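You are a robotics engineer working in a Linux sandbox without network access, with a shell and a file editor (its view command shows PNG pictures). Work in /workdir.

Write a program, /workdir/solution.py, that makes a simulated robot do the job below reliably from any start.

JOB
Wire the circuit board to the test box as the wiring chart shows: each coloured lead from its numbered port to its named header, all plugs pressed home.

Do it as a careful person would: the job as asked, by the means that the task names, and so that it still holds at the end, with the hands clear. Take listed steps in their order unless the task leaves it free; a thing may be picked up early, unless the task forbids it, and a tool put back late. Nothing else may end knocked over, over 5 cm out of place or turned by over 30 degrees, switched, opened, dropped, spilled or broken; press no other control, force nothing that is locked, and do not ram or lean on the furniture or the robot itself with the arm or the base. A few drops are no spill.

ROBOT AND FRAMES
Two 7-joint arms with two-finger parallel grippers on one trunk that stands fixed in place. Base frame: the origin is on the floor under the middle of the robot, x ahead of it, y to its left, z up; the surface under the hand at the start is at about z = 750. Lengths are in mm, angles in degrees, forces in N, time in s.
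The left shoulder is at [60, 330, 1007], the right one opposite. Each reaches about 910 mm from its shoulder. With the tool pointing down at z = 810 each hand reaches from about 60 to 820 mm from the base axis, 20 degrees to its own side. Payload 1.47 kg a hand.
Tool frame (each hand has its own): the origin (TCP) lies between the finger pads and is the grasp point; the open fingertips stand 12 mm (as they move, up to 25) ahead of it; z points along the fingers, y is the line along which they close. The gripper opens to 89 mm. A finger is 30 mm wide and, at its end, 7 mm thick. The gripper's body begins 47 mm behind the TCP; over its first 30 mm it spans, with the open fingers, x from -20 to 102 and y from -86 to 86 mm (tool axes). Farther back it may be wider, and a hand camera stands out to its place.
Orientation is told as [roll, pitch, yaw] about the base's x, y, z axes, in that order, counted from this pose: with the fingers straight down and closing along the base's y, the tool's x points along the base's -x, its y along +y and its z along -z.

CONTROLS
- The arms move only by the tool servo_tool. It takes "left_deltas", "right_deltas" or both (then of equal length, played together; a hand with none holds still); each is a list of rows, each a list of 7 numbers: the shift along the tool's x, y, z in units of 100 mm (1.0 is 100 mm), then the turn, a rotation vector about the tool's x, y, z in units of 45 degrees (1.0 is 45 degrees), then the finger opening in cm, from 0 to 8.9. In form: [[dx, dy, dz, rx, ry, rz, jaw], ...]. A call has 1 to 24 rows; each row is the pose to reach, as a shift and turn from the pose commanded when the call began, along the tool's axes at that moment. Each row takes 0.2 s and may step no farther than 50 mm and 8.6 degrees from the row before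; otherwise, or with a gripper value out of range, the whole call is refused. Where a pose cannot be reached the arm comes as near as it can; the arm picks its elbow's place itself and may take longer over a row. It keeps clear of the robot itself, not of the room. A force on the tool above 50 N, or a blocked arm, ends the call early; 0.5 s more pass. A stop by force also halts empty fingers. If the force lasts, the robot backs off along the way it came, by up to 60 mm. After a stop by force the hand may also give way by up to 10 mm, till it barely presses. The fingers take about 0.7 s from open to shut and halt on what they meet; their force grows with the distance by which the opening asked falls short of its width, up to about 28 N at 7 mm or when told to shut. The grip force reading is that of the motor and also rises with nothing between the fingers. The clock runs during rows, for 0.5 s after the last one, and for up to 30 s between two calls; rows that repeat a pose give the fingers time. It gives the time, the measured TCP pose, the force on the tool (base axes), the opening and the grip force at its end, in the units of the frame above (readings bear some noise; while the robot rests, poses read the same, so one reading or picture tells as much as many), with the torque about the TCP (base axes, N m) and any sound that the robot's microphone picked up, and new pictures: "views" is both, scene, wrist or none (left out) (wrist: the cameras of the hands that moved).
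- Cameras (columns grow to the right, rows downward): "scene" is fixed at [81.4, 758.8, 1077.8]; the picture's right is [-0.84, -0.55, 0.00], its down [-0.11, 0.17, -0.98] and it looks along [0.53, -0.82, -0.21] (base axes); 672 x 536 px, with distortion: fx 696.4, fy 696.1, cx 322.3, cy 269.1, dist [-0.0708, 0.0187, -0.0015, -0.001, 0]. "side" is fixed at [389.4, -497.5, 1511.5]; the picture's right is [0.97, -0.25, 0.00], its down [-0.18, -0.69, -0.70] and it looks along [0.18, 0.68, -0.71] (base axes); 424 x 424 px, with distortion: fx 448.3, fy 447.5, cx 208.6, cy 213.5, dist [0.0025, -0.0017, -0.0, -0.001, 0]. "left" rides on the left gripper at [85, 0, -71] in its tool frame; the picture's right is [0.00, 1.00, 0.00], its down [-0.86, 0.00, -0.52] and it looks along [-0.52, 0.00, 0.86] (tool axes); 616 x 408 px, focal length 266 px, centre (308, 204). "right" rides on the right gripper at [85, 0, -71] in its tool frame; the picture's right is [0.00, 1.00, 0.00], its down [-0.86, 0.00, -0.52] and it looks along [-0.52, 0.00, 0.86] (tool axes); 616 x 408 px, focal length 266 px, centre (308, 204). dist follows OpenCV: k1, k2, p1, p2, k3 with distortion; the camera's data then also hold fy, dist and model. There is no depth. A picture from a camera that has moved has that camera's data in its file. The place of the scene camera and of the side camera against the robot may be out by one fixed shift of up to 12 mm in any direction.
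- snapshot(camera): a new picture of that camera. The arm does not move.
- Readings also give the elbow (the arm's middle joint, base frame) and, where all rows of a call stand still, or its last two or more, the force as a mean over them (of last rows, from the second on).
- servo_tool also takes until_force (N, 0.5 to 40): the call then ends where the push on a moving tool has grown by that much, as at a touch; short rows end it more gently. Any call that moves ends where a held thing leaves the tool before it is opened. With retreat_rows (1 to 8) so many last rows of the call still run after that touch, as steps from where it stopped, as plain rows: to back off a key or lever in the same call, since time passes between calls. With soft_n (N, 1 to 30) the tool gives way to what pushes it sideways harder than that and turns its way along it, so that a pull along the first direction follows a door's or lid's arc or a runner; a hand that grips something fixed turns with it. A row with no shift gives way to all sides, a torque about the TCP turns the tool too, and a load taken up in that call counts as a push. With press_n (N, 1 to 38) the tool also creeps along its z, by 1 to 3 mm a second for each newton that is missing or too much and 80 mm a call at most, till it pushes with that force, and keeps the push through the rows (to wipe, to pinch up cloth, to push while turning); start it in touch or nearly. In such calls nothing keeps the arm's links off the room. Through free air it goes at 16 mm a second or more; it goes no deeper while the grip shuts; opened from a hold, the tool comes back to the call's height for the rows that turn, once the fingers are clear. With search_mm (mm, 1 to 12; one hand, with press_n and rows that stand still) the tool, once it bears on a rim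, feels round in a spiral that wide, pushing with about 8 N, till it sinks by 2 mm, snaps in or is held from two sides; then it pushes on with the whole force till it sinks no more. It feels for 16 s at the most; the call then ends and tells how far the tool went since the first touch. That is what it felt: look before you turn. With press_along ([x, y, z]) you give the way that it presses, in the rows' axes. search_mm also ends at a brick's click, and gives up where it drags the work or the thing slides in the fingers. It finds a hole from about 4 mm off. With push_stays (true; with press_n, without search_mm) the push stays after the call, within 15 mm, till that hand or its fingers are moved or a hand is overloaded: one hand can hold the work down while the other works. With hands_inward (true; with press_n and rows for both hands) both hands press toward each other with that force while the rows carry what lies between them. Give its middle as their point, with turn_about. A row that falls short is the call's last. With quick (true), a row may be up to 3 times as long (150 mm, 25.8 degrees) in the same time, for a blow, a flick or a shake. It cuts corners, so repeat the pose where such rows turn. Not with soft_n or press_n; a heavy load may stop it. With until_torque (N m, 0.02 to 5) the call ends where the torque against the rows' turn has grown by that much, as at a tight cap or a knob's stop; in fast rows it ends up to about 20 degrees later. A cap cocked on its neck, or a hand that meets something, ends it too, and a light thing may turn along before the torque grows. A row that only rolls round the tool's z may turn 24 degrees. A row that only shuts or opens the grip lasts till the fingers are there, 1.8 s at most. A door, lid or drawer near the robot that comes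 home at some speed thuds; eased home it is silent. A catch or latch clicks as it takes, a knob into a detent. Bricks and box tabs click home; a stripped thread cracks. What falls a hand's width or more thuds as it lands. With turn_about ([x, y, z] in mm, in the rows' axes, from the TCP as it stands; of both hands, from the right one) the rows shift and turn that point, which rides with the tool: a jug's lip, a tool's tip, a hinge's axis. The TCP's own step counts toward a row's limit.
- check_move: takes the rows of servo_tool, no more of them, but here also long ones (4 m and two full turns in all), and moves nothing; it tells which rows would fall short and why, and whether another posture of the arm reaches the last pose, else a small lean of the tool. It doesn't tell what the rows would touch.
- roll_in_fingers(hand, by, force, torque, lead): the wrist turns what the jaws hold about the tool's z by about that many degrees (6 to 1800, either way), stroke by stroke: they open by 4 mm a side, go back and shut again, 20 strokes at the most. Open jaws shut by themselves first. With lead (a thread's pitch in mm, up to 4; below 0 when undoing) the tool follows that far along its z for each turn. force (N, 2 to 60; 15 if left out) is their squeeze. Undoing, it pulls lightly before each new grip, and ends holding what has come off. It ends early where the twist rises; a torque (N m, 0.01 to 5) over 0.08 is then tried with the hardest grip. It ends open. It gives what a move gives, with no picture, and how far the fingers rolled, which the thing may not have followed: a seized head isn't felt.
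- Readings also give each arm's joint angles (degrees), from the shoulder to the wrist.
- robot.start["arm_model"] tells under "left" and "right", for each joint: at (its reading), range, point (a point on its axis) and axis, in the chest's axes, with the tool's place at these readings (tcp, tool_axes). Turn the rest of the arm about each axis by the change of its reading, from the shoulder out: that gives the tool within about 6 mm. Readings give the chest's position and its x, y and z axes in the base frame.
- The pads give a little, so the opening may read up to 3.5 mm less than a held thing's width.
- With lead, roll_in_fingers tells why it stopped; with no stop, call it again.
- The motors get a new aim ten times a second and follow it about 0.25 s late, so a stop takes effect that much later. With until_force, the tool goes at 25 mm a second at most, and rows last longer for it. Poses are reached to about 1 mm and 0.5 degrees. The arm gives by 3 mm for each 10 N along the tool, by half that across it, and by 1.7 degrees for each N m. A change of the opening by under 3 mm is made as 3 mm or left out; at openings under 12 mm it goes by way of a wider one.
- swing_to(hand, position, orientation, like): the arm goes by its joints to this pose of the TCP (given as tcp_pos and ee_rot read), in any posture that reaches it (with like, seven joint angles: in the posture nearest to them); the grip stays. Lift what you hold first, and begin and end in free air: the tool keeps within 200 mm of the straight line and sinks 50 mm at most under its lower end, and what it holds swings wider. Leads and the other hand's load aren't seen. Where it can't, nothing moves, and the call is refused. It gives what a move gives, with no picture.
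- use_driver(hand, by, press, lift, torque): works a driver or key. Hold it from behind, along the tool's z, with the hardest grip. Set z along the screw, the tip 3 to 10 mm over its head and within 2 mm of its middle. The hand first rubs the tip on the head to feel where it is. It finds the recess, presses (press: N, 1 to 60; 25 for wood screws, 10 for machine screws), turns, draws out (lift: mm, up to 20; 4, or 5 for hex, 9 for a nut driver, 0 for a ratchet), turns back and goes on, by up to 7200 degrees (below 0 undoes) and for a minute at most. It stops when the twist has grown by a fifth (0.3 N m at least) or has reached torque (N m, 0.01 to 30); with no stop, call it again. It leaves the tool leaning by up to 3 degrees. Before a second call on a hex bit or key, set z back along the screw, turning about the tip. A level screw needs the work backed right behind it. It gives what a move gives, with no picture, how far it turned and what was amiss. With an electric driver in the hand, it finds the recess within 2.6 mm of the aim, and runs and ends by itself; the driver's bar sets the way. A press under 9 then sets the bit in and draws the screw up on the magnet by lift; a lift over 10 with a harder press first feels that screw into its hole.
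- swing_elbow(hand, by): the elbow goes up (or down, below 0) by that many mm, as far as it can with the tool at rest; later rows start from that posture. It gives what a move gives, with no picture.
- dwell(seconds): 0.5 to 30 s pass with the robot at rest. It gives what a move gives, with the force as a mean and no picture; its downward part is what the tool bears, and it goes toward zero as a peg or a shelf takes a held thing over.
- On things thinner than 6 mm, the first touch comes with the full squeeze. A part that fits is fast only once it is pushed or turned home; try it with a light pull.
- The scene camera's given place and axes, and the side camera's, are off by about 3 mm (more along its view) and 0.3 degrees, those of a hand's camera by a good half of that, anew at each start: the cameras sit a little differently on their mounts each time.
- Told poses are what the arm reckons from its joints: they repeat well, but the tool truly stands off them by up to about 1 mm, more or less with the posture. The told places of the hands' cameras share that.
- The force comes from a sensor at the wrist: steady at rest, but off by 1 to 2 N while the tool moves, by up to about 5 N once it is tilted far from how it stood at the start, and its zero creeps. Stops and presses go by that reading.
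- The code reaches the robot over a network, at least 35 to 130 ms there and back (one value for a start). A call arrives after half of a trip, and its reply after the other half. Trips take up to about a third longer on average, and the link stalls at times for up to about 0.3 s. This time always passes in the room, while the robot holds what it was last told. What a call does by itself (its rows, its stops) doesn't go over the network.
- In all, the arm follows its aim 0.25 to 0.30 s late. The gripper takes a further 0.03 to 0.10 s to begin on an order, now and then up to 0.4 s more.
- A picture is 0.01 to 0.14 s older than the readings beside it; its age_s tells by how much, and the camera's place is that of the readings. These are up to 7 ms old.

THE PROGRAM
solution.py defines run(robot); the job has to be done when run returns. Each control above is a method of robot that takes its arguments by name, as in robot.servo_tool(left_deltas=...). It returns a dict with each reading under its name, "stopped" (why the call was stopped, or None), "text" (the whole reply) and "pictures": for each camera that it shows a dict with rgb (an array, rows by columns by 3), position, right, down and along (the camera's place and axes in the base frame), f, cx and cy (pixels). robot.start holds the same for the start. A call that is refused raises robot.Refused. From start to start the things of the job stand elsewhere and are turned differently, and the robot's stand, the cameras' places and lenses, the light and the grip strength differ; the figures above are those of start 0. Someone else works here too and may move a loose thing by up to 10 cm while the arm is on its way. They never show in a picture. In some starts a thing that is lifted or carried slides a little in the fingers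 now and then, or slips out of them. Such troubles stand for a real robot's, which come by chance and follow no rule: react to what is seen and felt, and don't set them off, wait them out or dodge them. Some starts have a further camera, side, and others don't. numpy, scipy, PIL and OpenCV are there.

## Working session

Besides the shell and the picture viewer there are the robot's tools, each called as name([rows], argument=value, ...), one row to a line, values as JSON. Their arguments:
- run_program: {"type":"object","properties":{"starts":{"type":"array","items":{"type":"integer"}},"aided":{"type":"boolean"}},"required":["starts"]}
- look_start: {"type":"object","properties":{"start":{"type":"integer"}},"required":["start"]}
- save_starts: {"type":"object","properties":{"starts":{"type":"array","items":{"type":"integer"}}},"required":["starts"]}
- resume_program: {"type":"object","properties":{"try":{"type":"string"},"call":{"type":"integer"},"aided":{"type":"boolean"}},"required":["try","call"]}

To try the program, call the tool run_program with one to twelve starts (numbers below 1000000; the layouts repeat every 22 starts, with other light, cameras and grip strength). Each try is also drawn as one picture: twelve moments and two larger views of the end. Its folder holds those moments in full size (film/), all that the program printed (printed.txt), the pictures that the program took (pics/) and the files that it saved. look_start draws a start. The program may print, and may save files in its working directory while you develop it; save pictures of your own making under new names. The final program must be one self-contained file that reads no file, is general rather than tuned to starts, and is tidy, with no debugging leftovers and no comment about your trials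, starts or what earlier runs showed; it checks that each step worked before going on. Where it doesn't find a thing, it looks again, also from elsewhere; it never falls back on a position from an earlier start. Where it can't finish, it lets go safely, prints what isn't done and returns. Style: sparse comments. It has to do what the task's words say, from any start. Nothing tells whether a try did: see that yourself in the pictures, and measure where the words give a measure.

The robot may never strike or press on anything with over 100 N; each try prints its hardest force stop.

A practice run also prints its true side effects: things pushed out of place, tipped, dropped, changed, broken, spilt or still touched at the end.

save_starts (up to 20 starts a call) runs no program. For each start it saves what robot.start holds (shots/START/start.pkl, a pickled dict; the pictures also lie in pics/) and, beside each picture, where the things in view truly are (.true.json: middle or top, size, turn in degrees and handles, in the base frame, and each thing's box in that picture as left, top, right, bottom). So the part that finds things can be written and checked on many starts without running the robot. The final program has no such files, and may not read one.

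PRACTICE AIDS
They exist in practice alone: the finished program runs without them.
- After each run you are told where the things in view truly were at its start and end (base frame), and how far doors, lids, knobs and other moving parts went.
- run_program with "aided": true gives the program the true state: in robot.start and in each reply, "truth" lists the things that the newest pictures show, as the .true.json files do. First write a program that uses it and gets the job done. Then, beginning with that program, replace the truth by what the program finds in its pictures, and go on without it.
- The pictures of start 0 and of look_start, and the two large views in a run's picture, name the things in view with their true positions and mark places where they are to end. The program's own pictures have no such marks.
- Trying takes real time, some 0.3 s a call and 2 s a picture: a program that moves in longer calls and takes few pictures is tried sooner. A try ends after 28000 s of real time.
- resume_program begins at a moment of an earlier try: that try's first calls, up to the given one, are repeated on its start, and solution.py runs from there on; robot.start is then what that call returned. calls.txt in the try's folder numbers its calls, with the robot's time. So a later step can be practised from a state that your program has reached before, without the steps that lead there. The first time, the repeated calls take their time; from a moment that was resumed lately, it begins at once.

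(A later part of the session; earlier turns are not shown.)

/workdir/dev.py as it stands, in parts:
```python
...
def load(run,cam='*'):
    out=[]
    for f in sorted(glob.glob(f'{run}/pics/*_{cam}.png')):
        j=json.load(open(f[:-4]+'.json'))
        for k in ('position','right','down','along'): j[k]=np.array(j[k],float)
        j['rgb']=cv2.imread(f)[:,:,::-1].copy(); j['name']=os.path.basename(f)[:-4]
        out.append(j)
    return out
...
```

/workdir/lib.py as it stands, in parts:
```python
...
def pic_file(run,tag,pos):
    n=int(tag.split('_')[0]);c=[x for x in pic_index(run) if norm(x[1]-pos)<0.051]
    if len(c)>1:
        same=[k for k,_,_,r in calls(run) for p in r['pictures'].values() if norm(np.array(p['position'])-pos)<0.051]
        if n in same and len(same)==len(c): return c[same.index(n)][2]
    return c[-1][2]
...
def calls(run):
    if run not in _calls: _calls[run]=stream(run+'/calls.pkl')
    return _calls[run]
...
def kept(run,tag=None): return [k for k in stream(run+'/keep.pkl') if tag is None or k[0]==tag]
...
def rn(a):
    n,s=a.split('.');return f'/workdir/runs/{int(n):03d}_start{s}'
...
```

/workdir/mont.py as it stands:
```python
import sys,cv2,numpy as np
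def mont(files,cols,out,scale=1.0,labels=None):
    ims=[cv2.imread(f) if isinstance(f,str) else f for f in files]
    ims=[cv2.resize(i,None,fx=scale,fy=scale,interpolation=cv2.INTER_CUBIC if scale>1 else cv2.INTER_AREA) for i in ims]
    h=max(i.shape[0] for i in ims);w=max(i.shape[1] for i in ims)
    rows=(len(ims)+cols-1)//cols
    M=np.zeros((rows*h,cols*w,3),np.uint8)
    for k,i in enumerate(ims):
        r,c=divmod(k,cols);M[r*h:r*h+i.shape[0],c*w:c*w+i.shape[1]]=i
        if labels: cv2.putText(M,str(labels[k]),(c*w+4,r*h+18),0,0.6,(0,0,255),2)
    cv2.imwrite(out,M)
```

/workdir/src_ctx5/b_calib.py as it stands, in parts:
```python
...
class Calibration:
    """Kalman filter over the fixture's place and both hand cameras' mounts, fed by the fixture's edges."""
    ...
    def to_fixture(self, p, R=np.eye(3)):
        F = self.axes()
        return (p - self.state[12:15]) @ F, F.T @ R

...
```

```bash
cd /workdir && python sm.py 17 | grep -A3 '64' | cut -c1-900 | head -20; cat lib.py | head -80
```

```text
 |0 5:y2d^ |1 34:r3p^ |2 70:g3p^ |3 108:o8p^ |4 160:Tb9 |4 176:b7p^ |5 215:Tw9 |5W 231:Tw10 |5W 247:w9p^ |6W 283:r5d |7W 310:To11 |7W 325:g6p |8W 360:o5p |9W 396:y12p |10W 433:b7pp!meet |10W 453:b7pp |11W 500:Tw22(pop) |10W 514:Tw11 |10W 531:Tw10 |10W 545:w8pp^!ns |10W 573:w6p^!ns |10W 605:w7p^ |11W 644:Tw20(pop) |10W 659:w6p^ |11W 713:Tw17(pop) |10W 727:w7pp^ |11W 778:Tw14 |11 794:w8p |12 828:FPANEL |12 none |12 none
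== 017_start57
 |0 7:y2d^ |1 36:g4d!und |1 48:r5d^ |2 74:b6p^ |3 114:g7d^ |4 141:To10 |4 157:o4p^ |5 196:Tw11 |5 213:w4p^ |6 251:r3p |7 290:Tw10(thud) |7W 306:Tg10 |7 322:o8p!notake |7 338:y4p!carry |7 365:y3d!carry |7 386:y6p!mv |7 404:b11p(pop) |7 443:w6d(pop) |7 469:b6d^ |8 524:b10pp!meet(pop) |7W 567:b8d |8 591:w10d!ns |8 667:o4d |9 690:y6p!carry |9 720:Tw9 |9 734:Tg10 |9 751:y7p!carry |9 779:g5d!carry |9 849:g7d!carry |9 868:g10d |10 895:y9p!carry |10 923:y7d |11 962:w7d!ns |11 1012:w9p |12 1048:FCPU |12 1073:FFAN |12 1098:Fport1 |12 1119:FSERIAL |12 none |12 none
== 017_start58
 |0 7:o2d^ |1 35:r1d^ |2 65:w7pp^ |3 119:Tb7 |3 135:Tb8 |3 151:b6p^(thud)!slip |3 179:b6p^ |4 217:Tg10 |4G 234:Tg9 |4 251:g9p^!ns |4 310:g5p^ |5 347:Ty13 |5 364:y10p!carry |5 377:Ty12 |5 393:Ty12 |5 409:y8p^ |6 456:Ty10 |6 470:r4p |7 505:y5p |8 541:o6p |9 578:w7p |10 612:g8p |11 933:Tb12 |11 948:b8d |12 1007:FPANEL |12 1032:FPOWER |12 none |12 none
== 017_start59
 |0 6:b2d^ |1 48:o1d^ |2W 91:y3p^ |3 137:w8p^ |4 175:g7pp^ |5 226:y8d |6 253:Tr9 |6 268:r8p^ |7 336:b8pp |8 388:Tr10(pop) |7 405:o8pp^ |8 453:o6d!mp |8 464:Tg10 |8 480:w5p!far |8 491:w9p!und |8 501:o10d |9 526:Tw9 |9 542:Tg9(pop) |8 558:Tg10 |8 574:g5d^ |9 603:r8pp!und |9 615:w7p!meet |9 637:w6p |10 669:g7p!ns |10 700:g6d |11 730:r10p |12 765:FFAN |12 none |12 none
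== 017_start60
 |0 5:w3d^ |1 34:y2d^ |2 65:r5p^ |3 110:o6p^ |4 174:Tg8 |4 188:g8p^ |5 227:w6d |6 252:b8pp^ |7 305:y3p |8 377:o10d!ns(pop) |6 393:w9p^!carry SHAKE(thud) |6 438:w8p^ |7W 474:r13p!mp |7WO 488:Tr14 |7W 503:Tr12 |7 520:Tw8 |7 534:r5p |8 578:To11!mc |8 591:To15 |8 607:o10p!und |8 617:o14d!ns |8 634:b7p |9 694:w6d |10 720:g6p |11 763:o11pp |12 816:FPOWER |12 841:FFAN |12 860:Fport4 |12 none |12 none
== 017_start61
--
 |0 8:g2d^ |1 34:y1d^(thud) |2G 63:b2d^ |3G 103:To7 |3G 120:r5p^ |4G 156:o7pp!und |4G 169:Tw8 |4G 184:To8 |4G 201:To9 |4G 215:o6p^ |5G 255:Tw9 |5G 269:w4p^ |6GW 310:r4p |7GW 345:y3p |8GW 383:b8d!carry |8GW 424:b4d |9GW 451:o8p!notake |9GW 467:o8p |10GW 503:Tg16(pop) |9GW 517:g5p^ |10W 555:g7p!ns |10W 581:g8p!ns |10W 604:g8pp |11W 649:Tw18(pop) |10W 664:w8p^ |11W 706:Tw17(pop) |10W 722:w4p^ |11W 764:Tw12 |11 780:w9p |12 none |12 843:FFAN |12 864:Fport5 |12 none |12 none
== 017_start64
 |0 6:r3d^ |1 42:g2d^ |2 70:o4d^ |3 98:b5p!far |3 106:y6d^ |4 141:w8pp^ |5 205:Tb13 |5 220:b10p^ |6 262:g6d |7 290:To9!carry(pop) |7 308:r3p SHAKE SHAKE SHAKE |7 391:r5d!far |8 402:To10(pop)(thud) |6 421:o8p^ |7 468:o9d!ns |7 488:o6p |8 523:Tw10 |8 540:b6pp |9 592:Tr13 |9 609:r8pp |10 651:Ty12 |10 669:y6d |11 693:w10d |12 720:FPOWER |12 745:Fport3 |12 766:FCPU |12 788:FFAN |12 none |12 none
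== 017_start65
 |0 5:o3d^ |1W 41:r2d^ |2 70:g3p^ |3W 109:w5p^ |4W 147:Tb8 |4W 161:b7pp^ |5W 216:Ty10 |5W 230:y3p!mv |5W 241:y8p!mv |5W 249:y10pp^ |6W 303:o4p |7W 347:b6pp |8W 390:Ty9 |8W 407:y4p!carry |8W 475:y6d!carry |8W 492:Ty9!carry |8W 510:y7p |9W 546:Tg8 |9W 560:r7p |10W 605:g9d |11W 631:Tw14 |11 647:w8p |12 704:Fport6 |12 729:Fport6 |12 748:FSERIAL |12 none |12 none
== 017_start66
 |0W 5:y1d^ |1G 37:w3d^ |2 66:r6pp^ |3 114:g5p^ |4 153:b6p^ |5 190:o9p^ SHAKE |6 242:Tg10(pop) |5 258:g6p^ |6 296:y6pp!ns(thud) |6W 371:y6pp |7 426:w10p!ns |7 498:r7p |8 553:b7pp!carry |8 567:o8p |9 603:Tg10 |9 617:g9p!ns |9 686:g8d(pop) |10 730:w8p |11 782:b11pp |12 828:Fport3 |12 849:FCPU |12 875:Fport5 |12 none |12 none
== 017_start67
import glob,pickle,json,os,sys,time
for _f in sorted(glob.glob('/workdir/src/*.py')): exec(compile(open(_f).read(),_f,'exec'))
from mont import mont
np.set_printoptions(precision=2,suppress=True,linewidth=200)
_idx={}
def pic_index(run):
    if run not in _idx:
        L=[]
        for f in glob.glob(f'{run}/pics/*_left.json')+glob.glob(f'{run}/pics/*_right.json'):
            L.append((int(os.path.basename(f).split('_')[0]),np.array(json.load(open(f))['position'],float),f[:-5]+'.png'))
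        _idx[run]=sorted(L,key=lambda x:x[0])
    return _idx[run]
def pic_file(run,tag,pos):
    n=int(tag.split('_')[0]);c=[x for x in pic_index(run) if norm(x[1]-pos)<0.051]
    if len(c)>1:
        same=[k for k,_,_,r in calls(run) for p in r['pictures'].values() if norm(np.array(p['position'])-pos)<0.051]
        if n in same and len(same)==len(c): return c[same.index(n)][2]
    return c[-1][2]
def stream(f):
    out=[]
    with open(f,'rb') as o:
        while True:
            try: out.append(pickle.load(o))
            except EOFError: return out
_calls={}
def calls(run):
    if run not in _calls: _calls[run]=stream(run+'/calls.pkl')
    return _calls[run]
def mkview(run,d):
    v=View.__new__(View);v.__dict__.update(d);v.labels=None;v.evidence={};v.path=pic_file(run,d['file'],d['told_pos']);v.rgb=cv2.imread(v.path)[:,:,::-1].copy();return v
def kept(run,tag=None): return [k for k in stream(run+'/keep.pkl') if tag is None or k[0]==tag]
def survey_run(i): return sorted(glob.glob(f'/workdir/runs/00[789]_start{i}'))[0]
def first_survey(i):
    run=survey_run(i);d=kept(run,'survey')[0][2];c=Calibration();c.state=d['state']
    return [mkview(run,v) for v in d['views']],c
def truth(i,c):
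    T={}
    for s in (i,i+22):
      for f in glob.glob(f'/workdir/shots/{s}/pics/*.true.json'):
        j=json.load(open(f)); j=j if isinstance(j,list) else j.get('things',j)
        for t in j:
            if 'plug' in t['name']: T[t['name'],tuple(t['centre'])]=t
    return [(COLOURS.index(t['name'].split()[0]),c.to_fixture(np.array(t['centre'],float))[0],t) for t in T.values()]
def crop(v,p,half=32,s=4,gamma=1.0):
    u=v.project(np.array(p,float));k=s*v.depth_of(np.array(p,float))/v.f;n=int(2*half*s)
    M=np.array([[k,0,n/2-k*u[0]],[0,k,n/2-k*u[1]]])
    im=cv2.warpAffine(v.rgb[...,::-1].copy(),M,(n,n),flags=cv2.INTER_CUBIC)
    if gamma!=1: im=(255*(im/255)**gamma).astype(np.uint8)
    return im,lambda X:(v.project(X)*k+M[:,2])
def draw_plug(im,f,P,col=(255,0,255),eye=None):
    for b in plug_boxes(P.colour):
        C=corners(b)@P.axes.T+P.pos;u=(f(C)*4).round().astype(int)
        for i in range(8):
            for k in(1,2,4):
                if i&k: continue
                if eye is not None:
                    e=(eye-P.pos)@P.axes;vis=[(e[a]>b[1,a]) if CORNERS[i][a] else (e[a]<b[0,a]) for a in range(3) if 4>>a!=k]
                    if not any(vis): continue
                cv2.line(im,tuple(u[i]),tuple(u[i|k]),col,1,cv2.LINE_AA,2)
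    return im
def show_plug(V,P,half=26,s=3.5,n=8,ev=False,gamma=1.0):
    out=[]
    for v in V[:n]:
        im,f=crop(v,P.pos,half,s,gamma)
        if ev:
            w=View.__new__(View);w.__dict__.update(v.__dict__);w.rgb=np.repeat((evidence(v,P.colour)*127+128).astype(np.uint8)[...,None],3,2);im=crop(w,P.pos,half,s)[0]
        out.append(draw_plug(im,f,P,eye=v.pos))
    return out+[out[0]*0]*(n-len(out))
def log(*a):
    if VERB[0]: print(*a)
def keep(*a): pass
VERB=[0]
PAL=np.array([[255,80,0],[0,0,255],[0,200,0],[255,255,255],[0,255,255],[0,140,255],[40,40,40],[130,60,130],[0,0,0]],np.uint8)
def top_map(plugs,cords,s=1.3):
    f=lambda X:np.stack([(340-X[...,1])*s,(260-X[...,0])*s],-1)
    im=np.full((int(440*s),int(680*s),3),70,np.uint8)
    for b in PART_BOXES: cv2.rectangle(im,tuple(f(b[0]).astype(int)),tuple(f(b[1]).astype(int)),(130,130,130),1)
    P=np.concatenate([np.c_[c,np.full(len(c),k)] for k,c in enumerate(cords)])
    for p in P[np.argsort(P[:,2])]: cv2.circle(im,tuple(f(p[:3]).round().astype(int)),1+int(p[2]/45),PAL[int(p[3])].tolist(),-1)
    for p in plugs: draw_plug(im,f,p,PAL[p.colour].tolist())
```

```bash
cd /workdir && cat pv.py mont.py; ls runs/017_start64/pics/*.png | wc -l; python - <<'E'
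import json,glob
S=set()
for f in glob.glob('/workdir/shots/20/**/*.true.json',recursive=True):
    d=json.load(open(f))
    for t in d:
        if 'lead' not in t['name'] and 'plug' not in t['name']: S.add(str(t)[:130])
print(*S,sep='\n')
E
python pv.py -0.8 17.64:2l 17.64:2r 17.64:5l 17.64:6l
```

```text
from lib import *
def pic(run,n,h):
    r=[x for x in calls(run) if x[0]==n][0][3];p=r['pictures'][h]
    return cv2.imread(pic_file(run,p['file'],np.array(p['position'])))
if __name__=='__main__':
  out=[];lab=[];sc=1
  for a in sys.argv[1:]:
    if a[0]=='-': sc=float(a[1:]);continue
    r,ns=a.split(':');run=rn(r)
    for n in ns.split(','):
        hs=[h for h in HANDS if n[-1]==h[0]] or HANDS;n=int(n.rstrip('lr'))
        P=[x for x in calls(run) if x[0]==n][0][3]['pictures']
        for h in hs:
            if h in P: out.append(cv2.resize((255*(pic(run,n,h)/255)**.8).astype(np.uint8),None,fx=sc,fy=sc,interpolation=cv2.INTER_AREA));lab.append(f'{r} {n}{h[0]}')
  mont(out,2 if sc>.8 else 3,'v/a.png',labels=lab)
import sys,cv2,numpy as np
def mont(files,cols,out,scale=1.0,labels=None):
    ims=[cv2.imread(f) if isinstance(f,str) else f for f in files]
    ims=[cv2.resize(i,None,fx=scale,fy=scale,interpolation=cv2.INTER_CUBIC if scale>1 else cv2.INTER_AREA) for i in ims]
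    h=max(i.shape[0] for i in ims);w=max(i.shape[1] for i in ims)
    rows=(len(ims)+cols-1)//cols
    M=np.zeros((rows*h,cols*w,3),np.uint8)
    for k,i in enumerate(ims):
        r,c=divmod(k,cols);M[r*h:r*h+i.shape[0],c*w:c*w+i.shape[1]]=i
        if labels: cv2.putText(M,str(labels[k]),(c*w+4,r*h+18),0,0.6,(0,0,255),2)
    cv2.imwrite(out,M)
417Traceback (most recent call last):
  File "<stdin>", line 6, in <module>
TypeError: string indices must be integers, not 'str'
```

View /workdir/v/a.png

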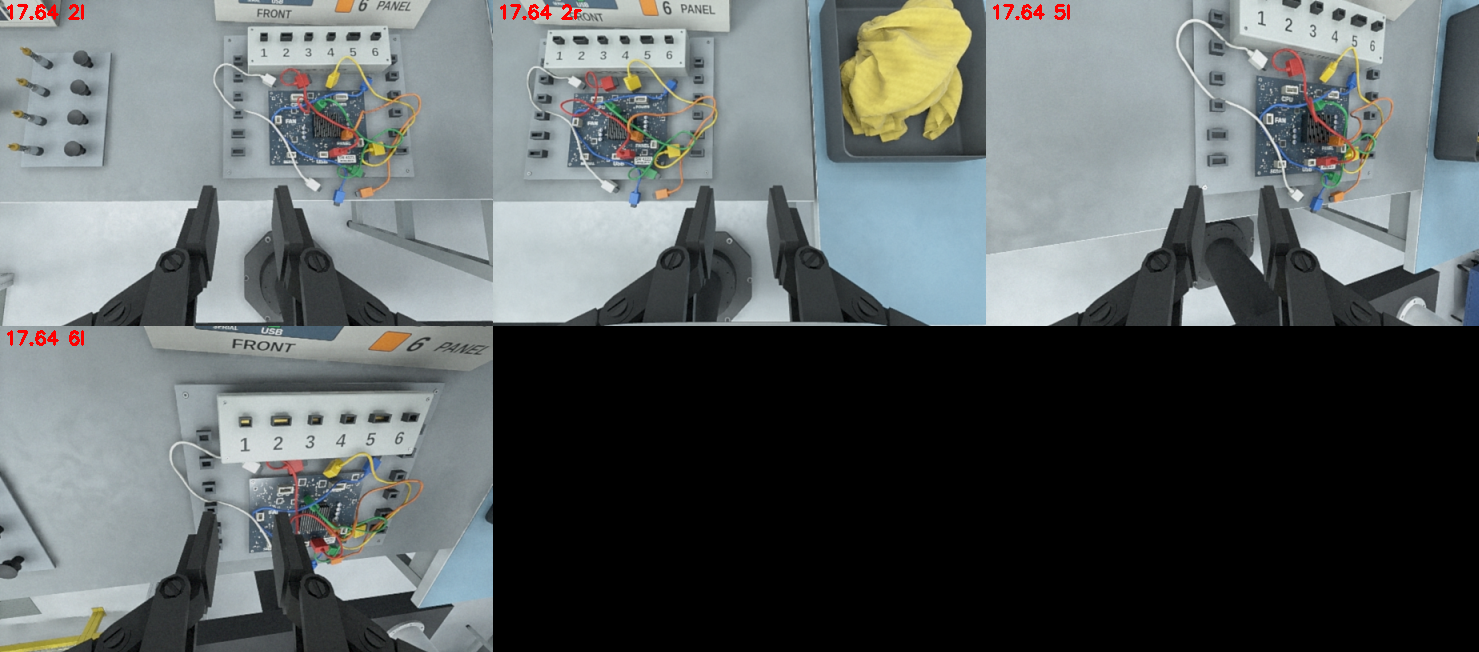

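```bash
cd /workdir && python - <<'E'
import json,glob
S=set()
for f in glob.glob('/workdir/shots/20/**/*.true.json',recursive=True):
    d=json.load(open(f))
    for t in d['things']:
        if 'lead' not in t['name'] and 'plug' not in t['name']: S.add(str({k:v for k,v in t.items() if k!='box'})[:170])
print(*sorted(S),sep='\n')
E
```

```text
(no output)
```

```bash
cd /workdir && export OMP_NUM_THREADS=1 && cat > t37.py <<'E'
from lib import *
run=rn('17.64')
K=kept(run,'scene')
c=Calibration();c.state=K[0][2]['state']
# base-frame location of the cups from picture 2l
C=calls(run)
def ray(p,u,v):
    d=np.array(p['along'])+np.array(p['right'])*(u-p['cx'])/p['f']+np.array(p['down'])*(v-p['cy'])/p['f']
    o=np.array(p['position']);return o+d*(765-o[2])/d[2]
p=C[2][3]['pictures']['left']
P=[ray(p,u/.8,v/.8) for u,v in ((85,62),(75,150),(40,62),(28,152))]
print(np.array(P),c.to_fixture(np.array(P))[0])
mid=np.mean(P[:2],0)
out=[];lab=[]
for n,_,_,r in C:
    p=r['pictures'].get('left')
    if not p: continue
    d=mid-np.array(p['position']);z=d@p['along']
    if z<50: continue
    u=p['cx']+p['f']*(d@p['right'])/z;v=p['cy']+p['f']*(d@p['down'])/z
    if 15<u<600 and 20<v<300:
        im=cv2.imread(pic_file(run,p['file'],np.array(p['position'])))
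        k=z/p['f']*0.7;M=np.array([[k,0,90-k*u],[0,k,90-k*v]])
        out.append(cv2.warpAffine(im,M,(180,180)));lab.append(n)
print(lab)
s=max(1,len(out)//40+1)
mont(out[::s],8,'v/a.png',labels=lab[::s])
E
python t37.py
```

```text
[[701.52 537.05 765.  ]
 [520.72 540.89 765.  ]
 [702.18 628.3  765.  ]
 [517.41 630.92 765.  ]] [[137.63 466.71  15.16]
 [-43.17 470.34  15.16]
 [138.19 557.96  15.16]
 [-46.58 560.36  15.16]]Traceback (most recent call last):
  File "/workdir/t37.py", line 22, in <module>
    im=cv2.imread(pic_file(run,p['file'],np.array(p['position'])))
                               ~^^^^^^^^
KeyError: 'file'
```

View /workdir/v/a.png

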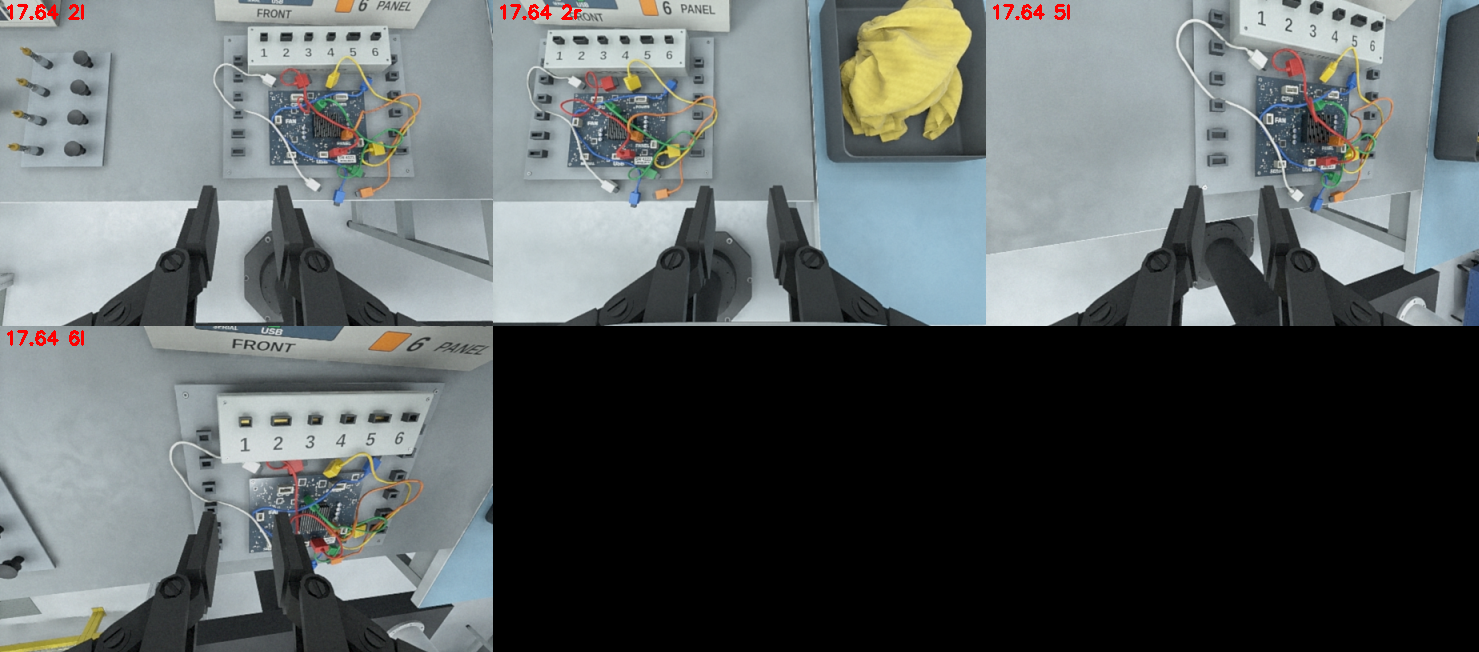

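```bash
cd /workdir && export OMP_NUM_THREADS=1 && sed -i "s/    if not p: continue/    if not p or n==0: continue/" t37.py && python t37.py
```

```text
[[701.52 537.05 765.  ]
 [520.72 540.89 765.  ]
 [702.18 628.3  765.  ]
 [517.41 630.92 765.  ]] [[137.63 466.71  15.16]
 [-43.17 470.34  15.16]
 [138.19 557.96  15.16]
 [-46.58 560.36  15.16]]
[2, 7, 43, 71, 142, 222, 309, 395, 469, 489, 694, 721, 789, 804]
```

View /workdir/v/a.png

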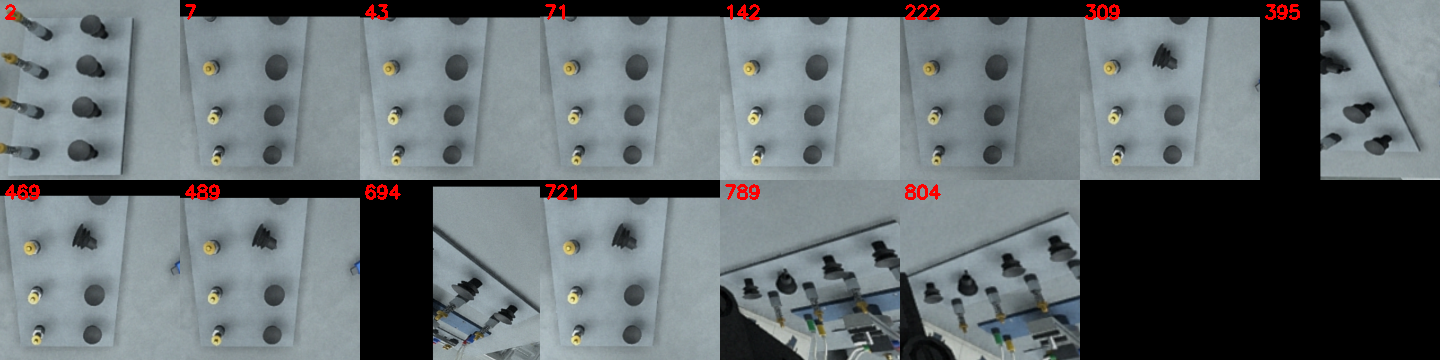

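```bash
cd /workdir && python lg.py 17.64 -r205:300 -a -w170 | grep -v -e seated -e shares | head -90; grep -n "LANES" -A3 src/f_plan.py | head -40
```

```text
== 017_start64
205 survey [2, 2, 2, 2, 2, 2] 5 []
205 STEP 6 13.1 l TUG blue [-134.3 -36.1 8.2] fit0.8 at [-98.2 -47.2 12.7] tilt0 [2.9 4. 7.1 8. 9. 9.6 9.9 10.8]
206 go None l [-0. 0.8 -0.8] [104. 53. -82. 113. 57. 70. -9.] r [0.5 0. 0.3] [-10. 17. -1. 79. 0. 84. -10.]
208 down None [0.6 -0.5 0.2] [0.6 -0.2 -0.2]
209 cord 2.3 [0.6 0.1 0.]
210 carry None [0.6 -0.3 0.4] [0.2 -0.1 -0.1] 2.3 [103. 54. -79. 114. 59. 67. -10.]
210 lay down [-26.3 -207.6 39.5]
211 carry STOP the force on the tool changed by [-48. 183.9 37.9] [1.8 1.9 -1.6] 2.3 [105. 51. -85. 110. 53. 73. -5.]
212 carry STOP the force on the tool changed by [-45.9 178.9 36.3] [1.5 2.1 -1.7] 2.3 [104. 52. -84. 109. 54. 74. -2.]
215 let go None [0. 0.1 0.1] [-61.6 -58.1 221.2]
217 go None l [0.4 -0.5 0.4] [112. 45. -102. 134. 66. 46. -27.] r [0.4 -0.6 -0.5] [13. 4. 19. 126. -21. 27. 50.]
218 go None l [0.4 -0.5 -0.3] [142. 56. -130. 163. 78. 52. -37.] r [0.2 1.2 -0.1] [16. -26. 20. 166. -18. 0. 60.]
219 go None l [0.2 0.1 0.] [51. 29. -64. 102. 57. 68. -31.] r [-0.1 1.2 0.6] [48. 22. -40. 102. 45. 52. -12.]
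220 go None l [-0. -0.2 0.2] [45. 52. -61. 63. 46. 82. -6.] r [-0.7 -1.4 1.2] [45. 44. -39. 59. 29. 86. 12.]
220 survey [2, 2, 2, 2, 2, 2] 5 []
220 STEP 7 9.7 r blue [-100.8 -67.9 13.5] pass w16 o29 a64 r14 f-25 ang80 tilt8 roll0 [2.8 3.6 6.1 8.1 9. 9.6 9.7 9.8]
222 go None r [0.8 0.9 -0.7] [61. 13. -18. 125. -3. 39. -135.] l [0.7 0.1 0.] [24. 34. -72. 77. 32. 91. -45.]
222 near 0.59 fit 0.76 0.86 [0.2 0.1 0.2] [-0.6 -0.2 -0.2]
224 down None [-0.4 0.5 0.3] [-0.1 0. 0.4]
225 shut 16.0 [16.] [58.1] [-0.1 0. 0.5] None
226 carry None [-0.3 0.9 -0.] [0.1 0.3 0.5] 16.0 [58. 17. -15. 126. -2. 34. -136.]
226 way pass {'direct': inf, 'pass': 6.3, 'pass twice': inf, 'shift': 13.6}
226 handover 7.65 [50. 50. 150.] [0.1 -0.4 -0.9] entry [30. 0. -3.] area [132.] [10.] [16.]
228 carry None [-1. 0.2 0.1] [0.5 0.9 0.1] 16.0 [35. 50. -21. 72. 75. 76. 65.]
229 go None l [1.1 -0.8 1.5] [74. 51. -89. 100. 67. 85. 81.] r [0.1 -0.2 0.2] [35. 50. -21. 72. 75. 76. 65.]
229 held [0.5 0.7] 0.0 fit 0.78 382.49 [-1.1 -0.5 -0.8] [-0.1 1. -0.1]
231 in None [0.1 0.2 -0.1] [150.3]
232 took 16.3 [16.] [-2.4 -1. 0.3] None
234 let go None [-0.5 0.2 -0.1] [80.3 -62.8 246.9]
236 go None r [0.6 -0.4 1.5] [22. 21. -42. 78. 14. 86. -19.]
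236 spread left [0.7 5.1 395.] [0.3 0.3 -0.9]
237 carry STOP the force on the tool changed by [24.8 29.7 -114.8] [0.7 0.1 -0.5] 16.3 [87. 43. -88. 92. 42. 77. -13.]
238 carry None [-0.8 -0.1 -0.4] [0.5 -0.9 -1.3] 16.3 [84. 31. -71. 72. 5. 88. -111.]
239 carry None [-0.3 0.3 -0.1] [-0. -0.6 -0.7] 16.3 [91. 7. -95. 95. -12. 68. -130.]
240 carry None [0.1 -0.5 -0.5] [0.1 -0.1 -0.3] 16.3 [91. 8. -94. 111. -13. 53. -126.]
241 carry None [-0.5 -0.2 -0.6] [0.3 -0.2 -0.5] 16.0 [82. 23. -70. 121. -2. 40. -113.]
241 way direct {'direct': 5.1, 'pass': inf, 'pass twice': 12.2, 'shift': 13.6}
241 seat left FAN tool [[0.0, -0.98, 0.17], [0.0, -0.17, -0.98]]
242 carry None [0.1 0.2 -0.3] [0.2 -0.3 0.] 16.0 [59. 31. -47. 110. 41. 53. -100.]
244 go None r [0.1 -0.4 -0.8] [56. 18. 6. 123. -100. 46. -135.] l [0. 0. 0.4] [59. 31. -47. 110. 41. 53. -100.]
244 held [0.4 0.6] 0.0 fit 0.81 318.44 [-0.3 0. -0.3] [-0.1 2.4 -0.1]
244 area [154.1] angle [7.6] cost 5.04
251 probe (0, 0) [-0.2 -0.] 7.9 7.1@5/0 5.7@9/1 4.8@14/1 0.8@12/0SNAP 0.7 [0.1 -0.3 0.2] 16.0
254 let go None [0.1 0.1 0.1] [11.6 87.2 201.4]
257 go None l [-0.3 0.3 -0.6] [100. 18. -88. 123. 36. 41. -8.] r [0.7 0.3 -0.8] [33. 11. -4. 112. 0. 36. 30.]
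258 go None l [0.1 -0.4 -0.4] [159. 40. -118. 160. 73. 17. -19.] r [-0.4 0.9 -0.1] [37. -16. 9. 153. -76. 22. 118.]
259 go None l [-0.1 0.4 0.1] [144. 23. -145. 146. 57. 41. -37.] r [-0.1 -0.9 0.2] [70. -22. -51. 147. -16. 16. 36.]
260 go None l [-0.4 0.3 -0.] [160. -39. -136. 73. -20. 73. 22.] r [0.5 -0.8 -1.2] [51. 48. -51. 66. 43. 71. 4.]
261 go None l [-0.2 -1.1 -0.3] [123. -21. -138. 79. -13. 85. -17.]
261 untwist left [122.8 -20.9 -138.5 78.9 -13.3 85.3 -16.6]
262 survey [2, 2, 2, 2, 2, 2] 6 []
262 STEP 8 6.3 l green [69.8 39.6 59.7] direct w16 o29 a114 r-36 f3 ang20 tilt8 roll0 [2.5 5.8 6. 6.3 7.7 7.7 9.1 9.4]
263 go None l [-0.5 -0.8 1.] [6. 44. 28. 67. -24. 80. -128.] r [-1.5 0.5 1.9] [36. 29. -64. 78. 25. 89. -25.]
263 near 0.74 fit 0.59 0.81 [-0.1 0. 0.3] [1.3 0.6 1.1]
265 down None [-0.1 -1.1 -2.3] [0.5 -0.2 -0.2]
266 shut 16.0 [16.] [141.5] [0.5 -0.3 -0.1] None
267 carry None [-0.4 -0.6 -0.3] [0.3 -0.5 -0.7] 16.0 [4. 44. 28. 74. -25. 73. -129.]
267 way direct {'direct': 3.4, 'pass': inf, 'pass twice': inf, 'shift': 9.6}
267 seat left port 3 tool [[0.94, 0.0, 0.34], [0.34, 0.0, -0.94]]
268 carry STOP the force on the tool changed by [-29.7 7.3 71.7] [-1.4 -0.6 -2.9] 16.0 [14. 33. 12. 80. -16. 59. -34.]
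269 carry None [-0.4 0.9 0.] [-2.8 -0.7 -1.6] 16.0 [23. 37. -2. 89. -11. 36. 30.]
270 go None r [-0.1 -0. -0.2] [42. 35. -35. 101. 98. 60. -29.] l [0.2 0.3 0.] [23. 37. -2. 89. -11. 36. 30.]
270 held [0.6 0.6] 0.0 fit 0.63 162.76 [0.3 1.1 1.] [-0.3 -2.8 0.1]
270 area [124.4] angle [22.8] cost 3.59
278 probe (0, 0) [0.1 -0.1] 7.7 6.6@4/2 5.3@8/2 4.0@10/2 -0.7@10/3SNAP -0.8 [-0.6 -0.5 -0.7] 16.0
283 let go None [1.3 -1.9 -1.6] [103.3 20.5 211.2]
285 go None l [0.5 -0.4 -0.3] [22. -7. -5. 139. -6. 22. 23.] r [-0.4 0.1 -0.7] [109. 17. -78. 127. 17. 26. 22.]
286 go None l [0.1 0.2 -0.4] [25. -38. -14. 170. 5. 15. 11.] r [-0.2 -0.3 1.] [175. 33. -124. 161. 65. 8. -2.]
287 go None l [-0.5 0. -0.1] [38. 21. -47. 103. 47. 60. -26.] r [0.6 0.6 0.6] [146. -27. -125. 104. -3. 41. 18.]
288 go None l [0.7 -0.4 0.3] [39. 46. -46. 64. 34. 78. -2.] r [0.3 -0.7 -0.3] [175. -52. -121. 58. -39. 90. 42.]
289 go None r [-1.5 0.7 0.6] [120. -35. -106. 78. -33. 92. 10.]
289 untwist right [120. -34.6 -105.8 77.5 -32.7 91.6 9.9]
290 survey [2, 2, 2, 2, 2, 2] 7 []
290 STEP 9 9.0 l TUG orange [82.3 -29.1 52.1] fit0.8 at [73.3 -37.9 74.6] tilt0 [3.1 5.7 5.9 6.1 9. 9.1 9.1 10.1]
291 go None l [-0.2 0.3 -0.1] [56. 47. -47. 69. 34. 77. 26.] r [-0.5 0. 0.8] [-9. 16. -1. 80. 0. 84. -10.]
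293 down None [-0.3 -0.1 -0.9] [0.4 -0.4 0.]
294 cord 2.7 [0.4 -0.9 -0.3]
295 carry STOP the force on the tool changed by [0.4 -0.1 -43.5] [0.3 -0. -1.5] 2.7 [56. 51. -44. 75. 36. 68. 24.]
296 carry STOP the force on the tool changed by [-1.3 0.3 -42.1] [0.1 -0.1 -3.1] 2.7 [56. 50. -44. 76. 35. 68. 24.]
296 SETBACK the lead could not be carried
296 lay down [-8.4 -252.8 32.5]
297 carry STOP the force on the tool changed by [77.3 249.5 7.8] [0.1 -0.1 -1.9] 2.7 [56. 50. -44. 75. 35. 68. 25.]
298 HEARD: POP
298 carry STOP the force on the tool changed by [76.1 249.8 10.6] [0.4 0.5 -0.1] 2.7 [56. 50. -44. 76. 34. 68. 25.]
238:        return bool(other and norm(other.pos - LANES[plug.colour]) < 70)
239-
240-    def wants_spreading(self, plug):
241-        return not (self.is_tied(plug) or self.is_spread(plug) or plug.colour in self.lifted)
--
245:        lane, here = LANES[plug.colour] * [1, 1, 0], self.rig.pose(hand)
246-        if not self.wants_spreading(plug) or SIDE[hand] * lane[1] < 0:
247-            return []
248-        inward = unit(PINS[plug.colour].mouth * [1, 1, 0] - lane)
--
265:        outward = (LANES[colour] - PINS[colour].mouth) * [1, 1, 0]
266-        self.scene.plugs = [p for p in self.scene.plugs if p is not other]
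267:        self.scene.plugs.append(Plug(colour, LANES[colour], frame(np.cross(UP, outward), outward)))
268:        self.scene.cords[colour] = np.linspace(LANES[colour], PINS[colour].mouth + UP * 70, 60)
269-        self.sites, self.ready = {}, {}
270-
271-    def site(self, socket, plug):
--
301:        onward = ((self.anchor(plug) if self.is_tied(plug) else LANES[plug.colour]) - target.pos) * [1, 1, 0]
302-        taut = 0.4 + self.is_tied(plug) * ramp((norm(onward) - 170) / 60)
303-        return cost + taut * (1 - (R @ np.broadcast_to(hang, p.shape)[..., None])[..., 0] @ unit(onward))
304-
--
330:            hand = HANDS[int(LANES[plug.colour, 1] < 0)]
331-            return min(self.readiness(OTHER[hand], plug) + 2.5, self.readiness(hand, plug) + 6, 14)
332-        return min(*(self.readiness(hand, plug) + 2.5 for hand in HANDS), 14)
333-
--
371:        unspread = 3.0 * (self.wants_spreading(plug) and SIDE[hand] * LANES[plug.colour, 1] < 0)
372-        return {'direct': np.array([seat.cost for seat in self.seats(hand, plug, grips, hang)]) + unspread,
373-                'pass': self.readiness(OTHER[hand], plug) + 1.2 + spare_cost(grips.rear)
374-                + 1.5 * (grips.axes[:, 2, 0] < -0.3) + (grips.width == THICK),
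--
464:        return option.cost + 15 - LANES[option.plug.colour, 0] / 80 - 8 * shut_in
465-
466-    def firming(self, plug):
467-        """How to press on a seated plug's back with the fingers on either side of its cord, or None."""
--
491:                + ramp(norm(places - LANES[plug.colour]) / 150) * 2 * self.is_tied(plug))
492-        R = np.array([tool_pose(yaw) @ turn(EY, pitch) for yaw in range(0, 360, 20) for pitch in (-40, -20, 0, 20, 40)])
```

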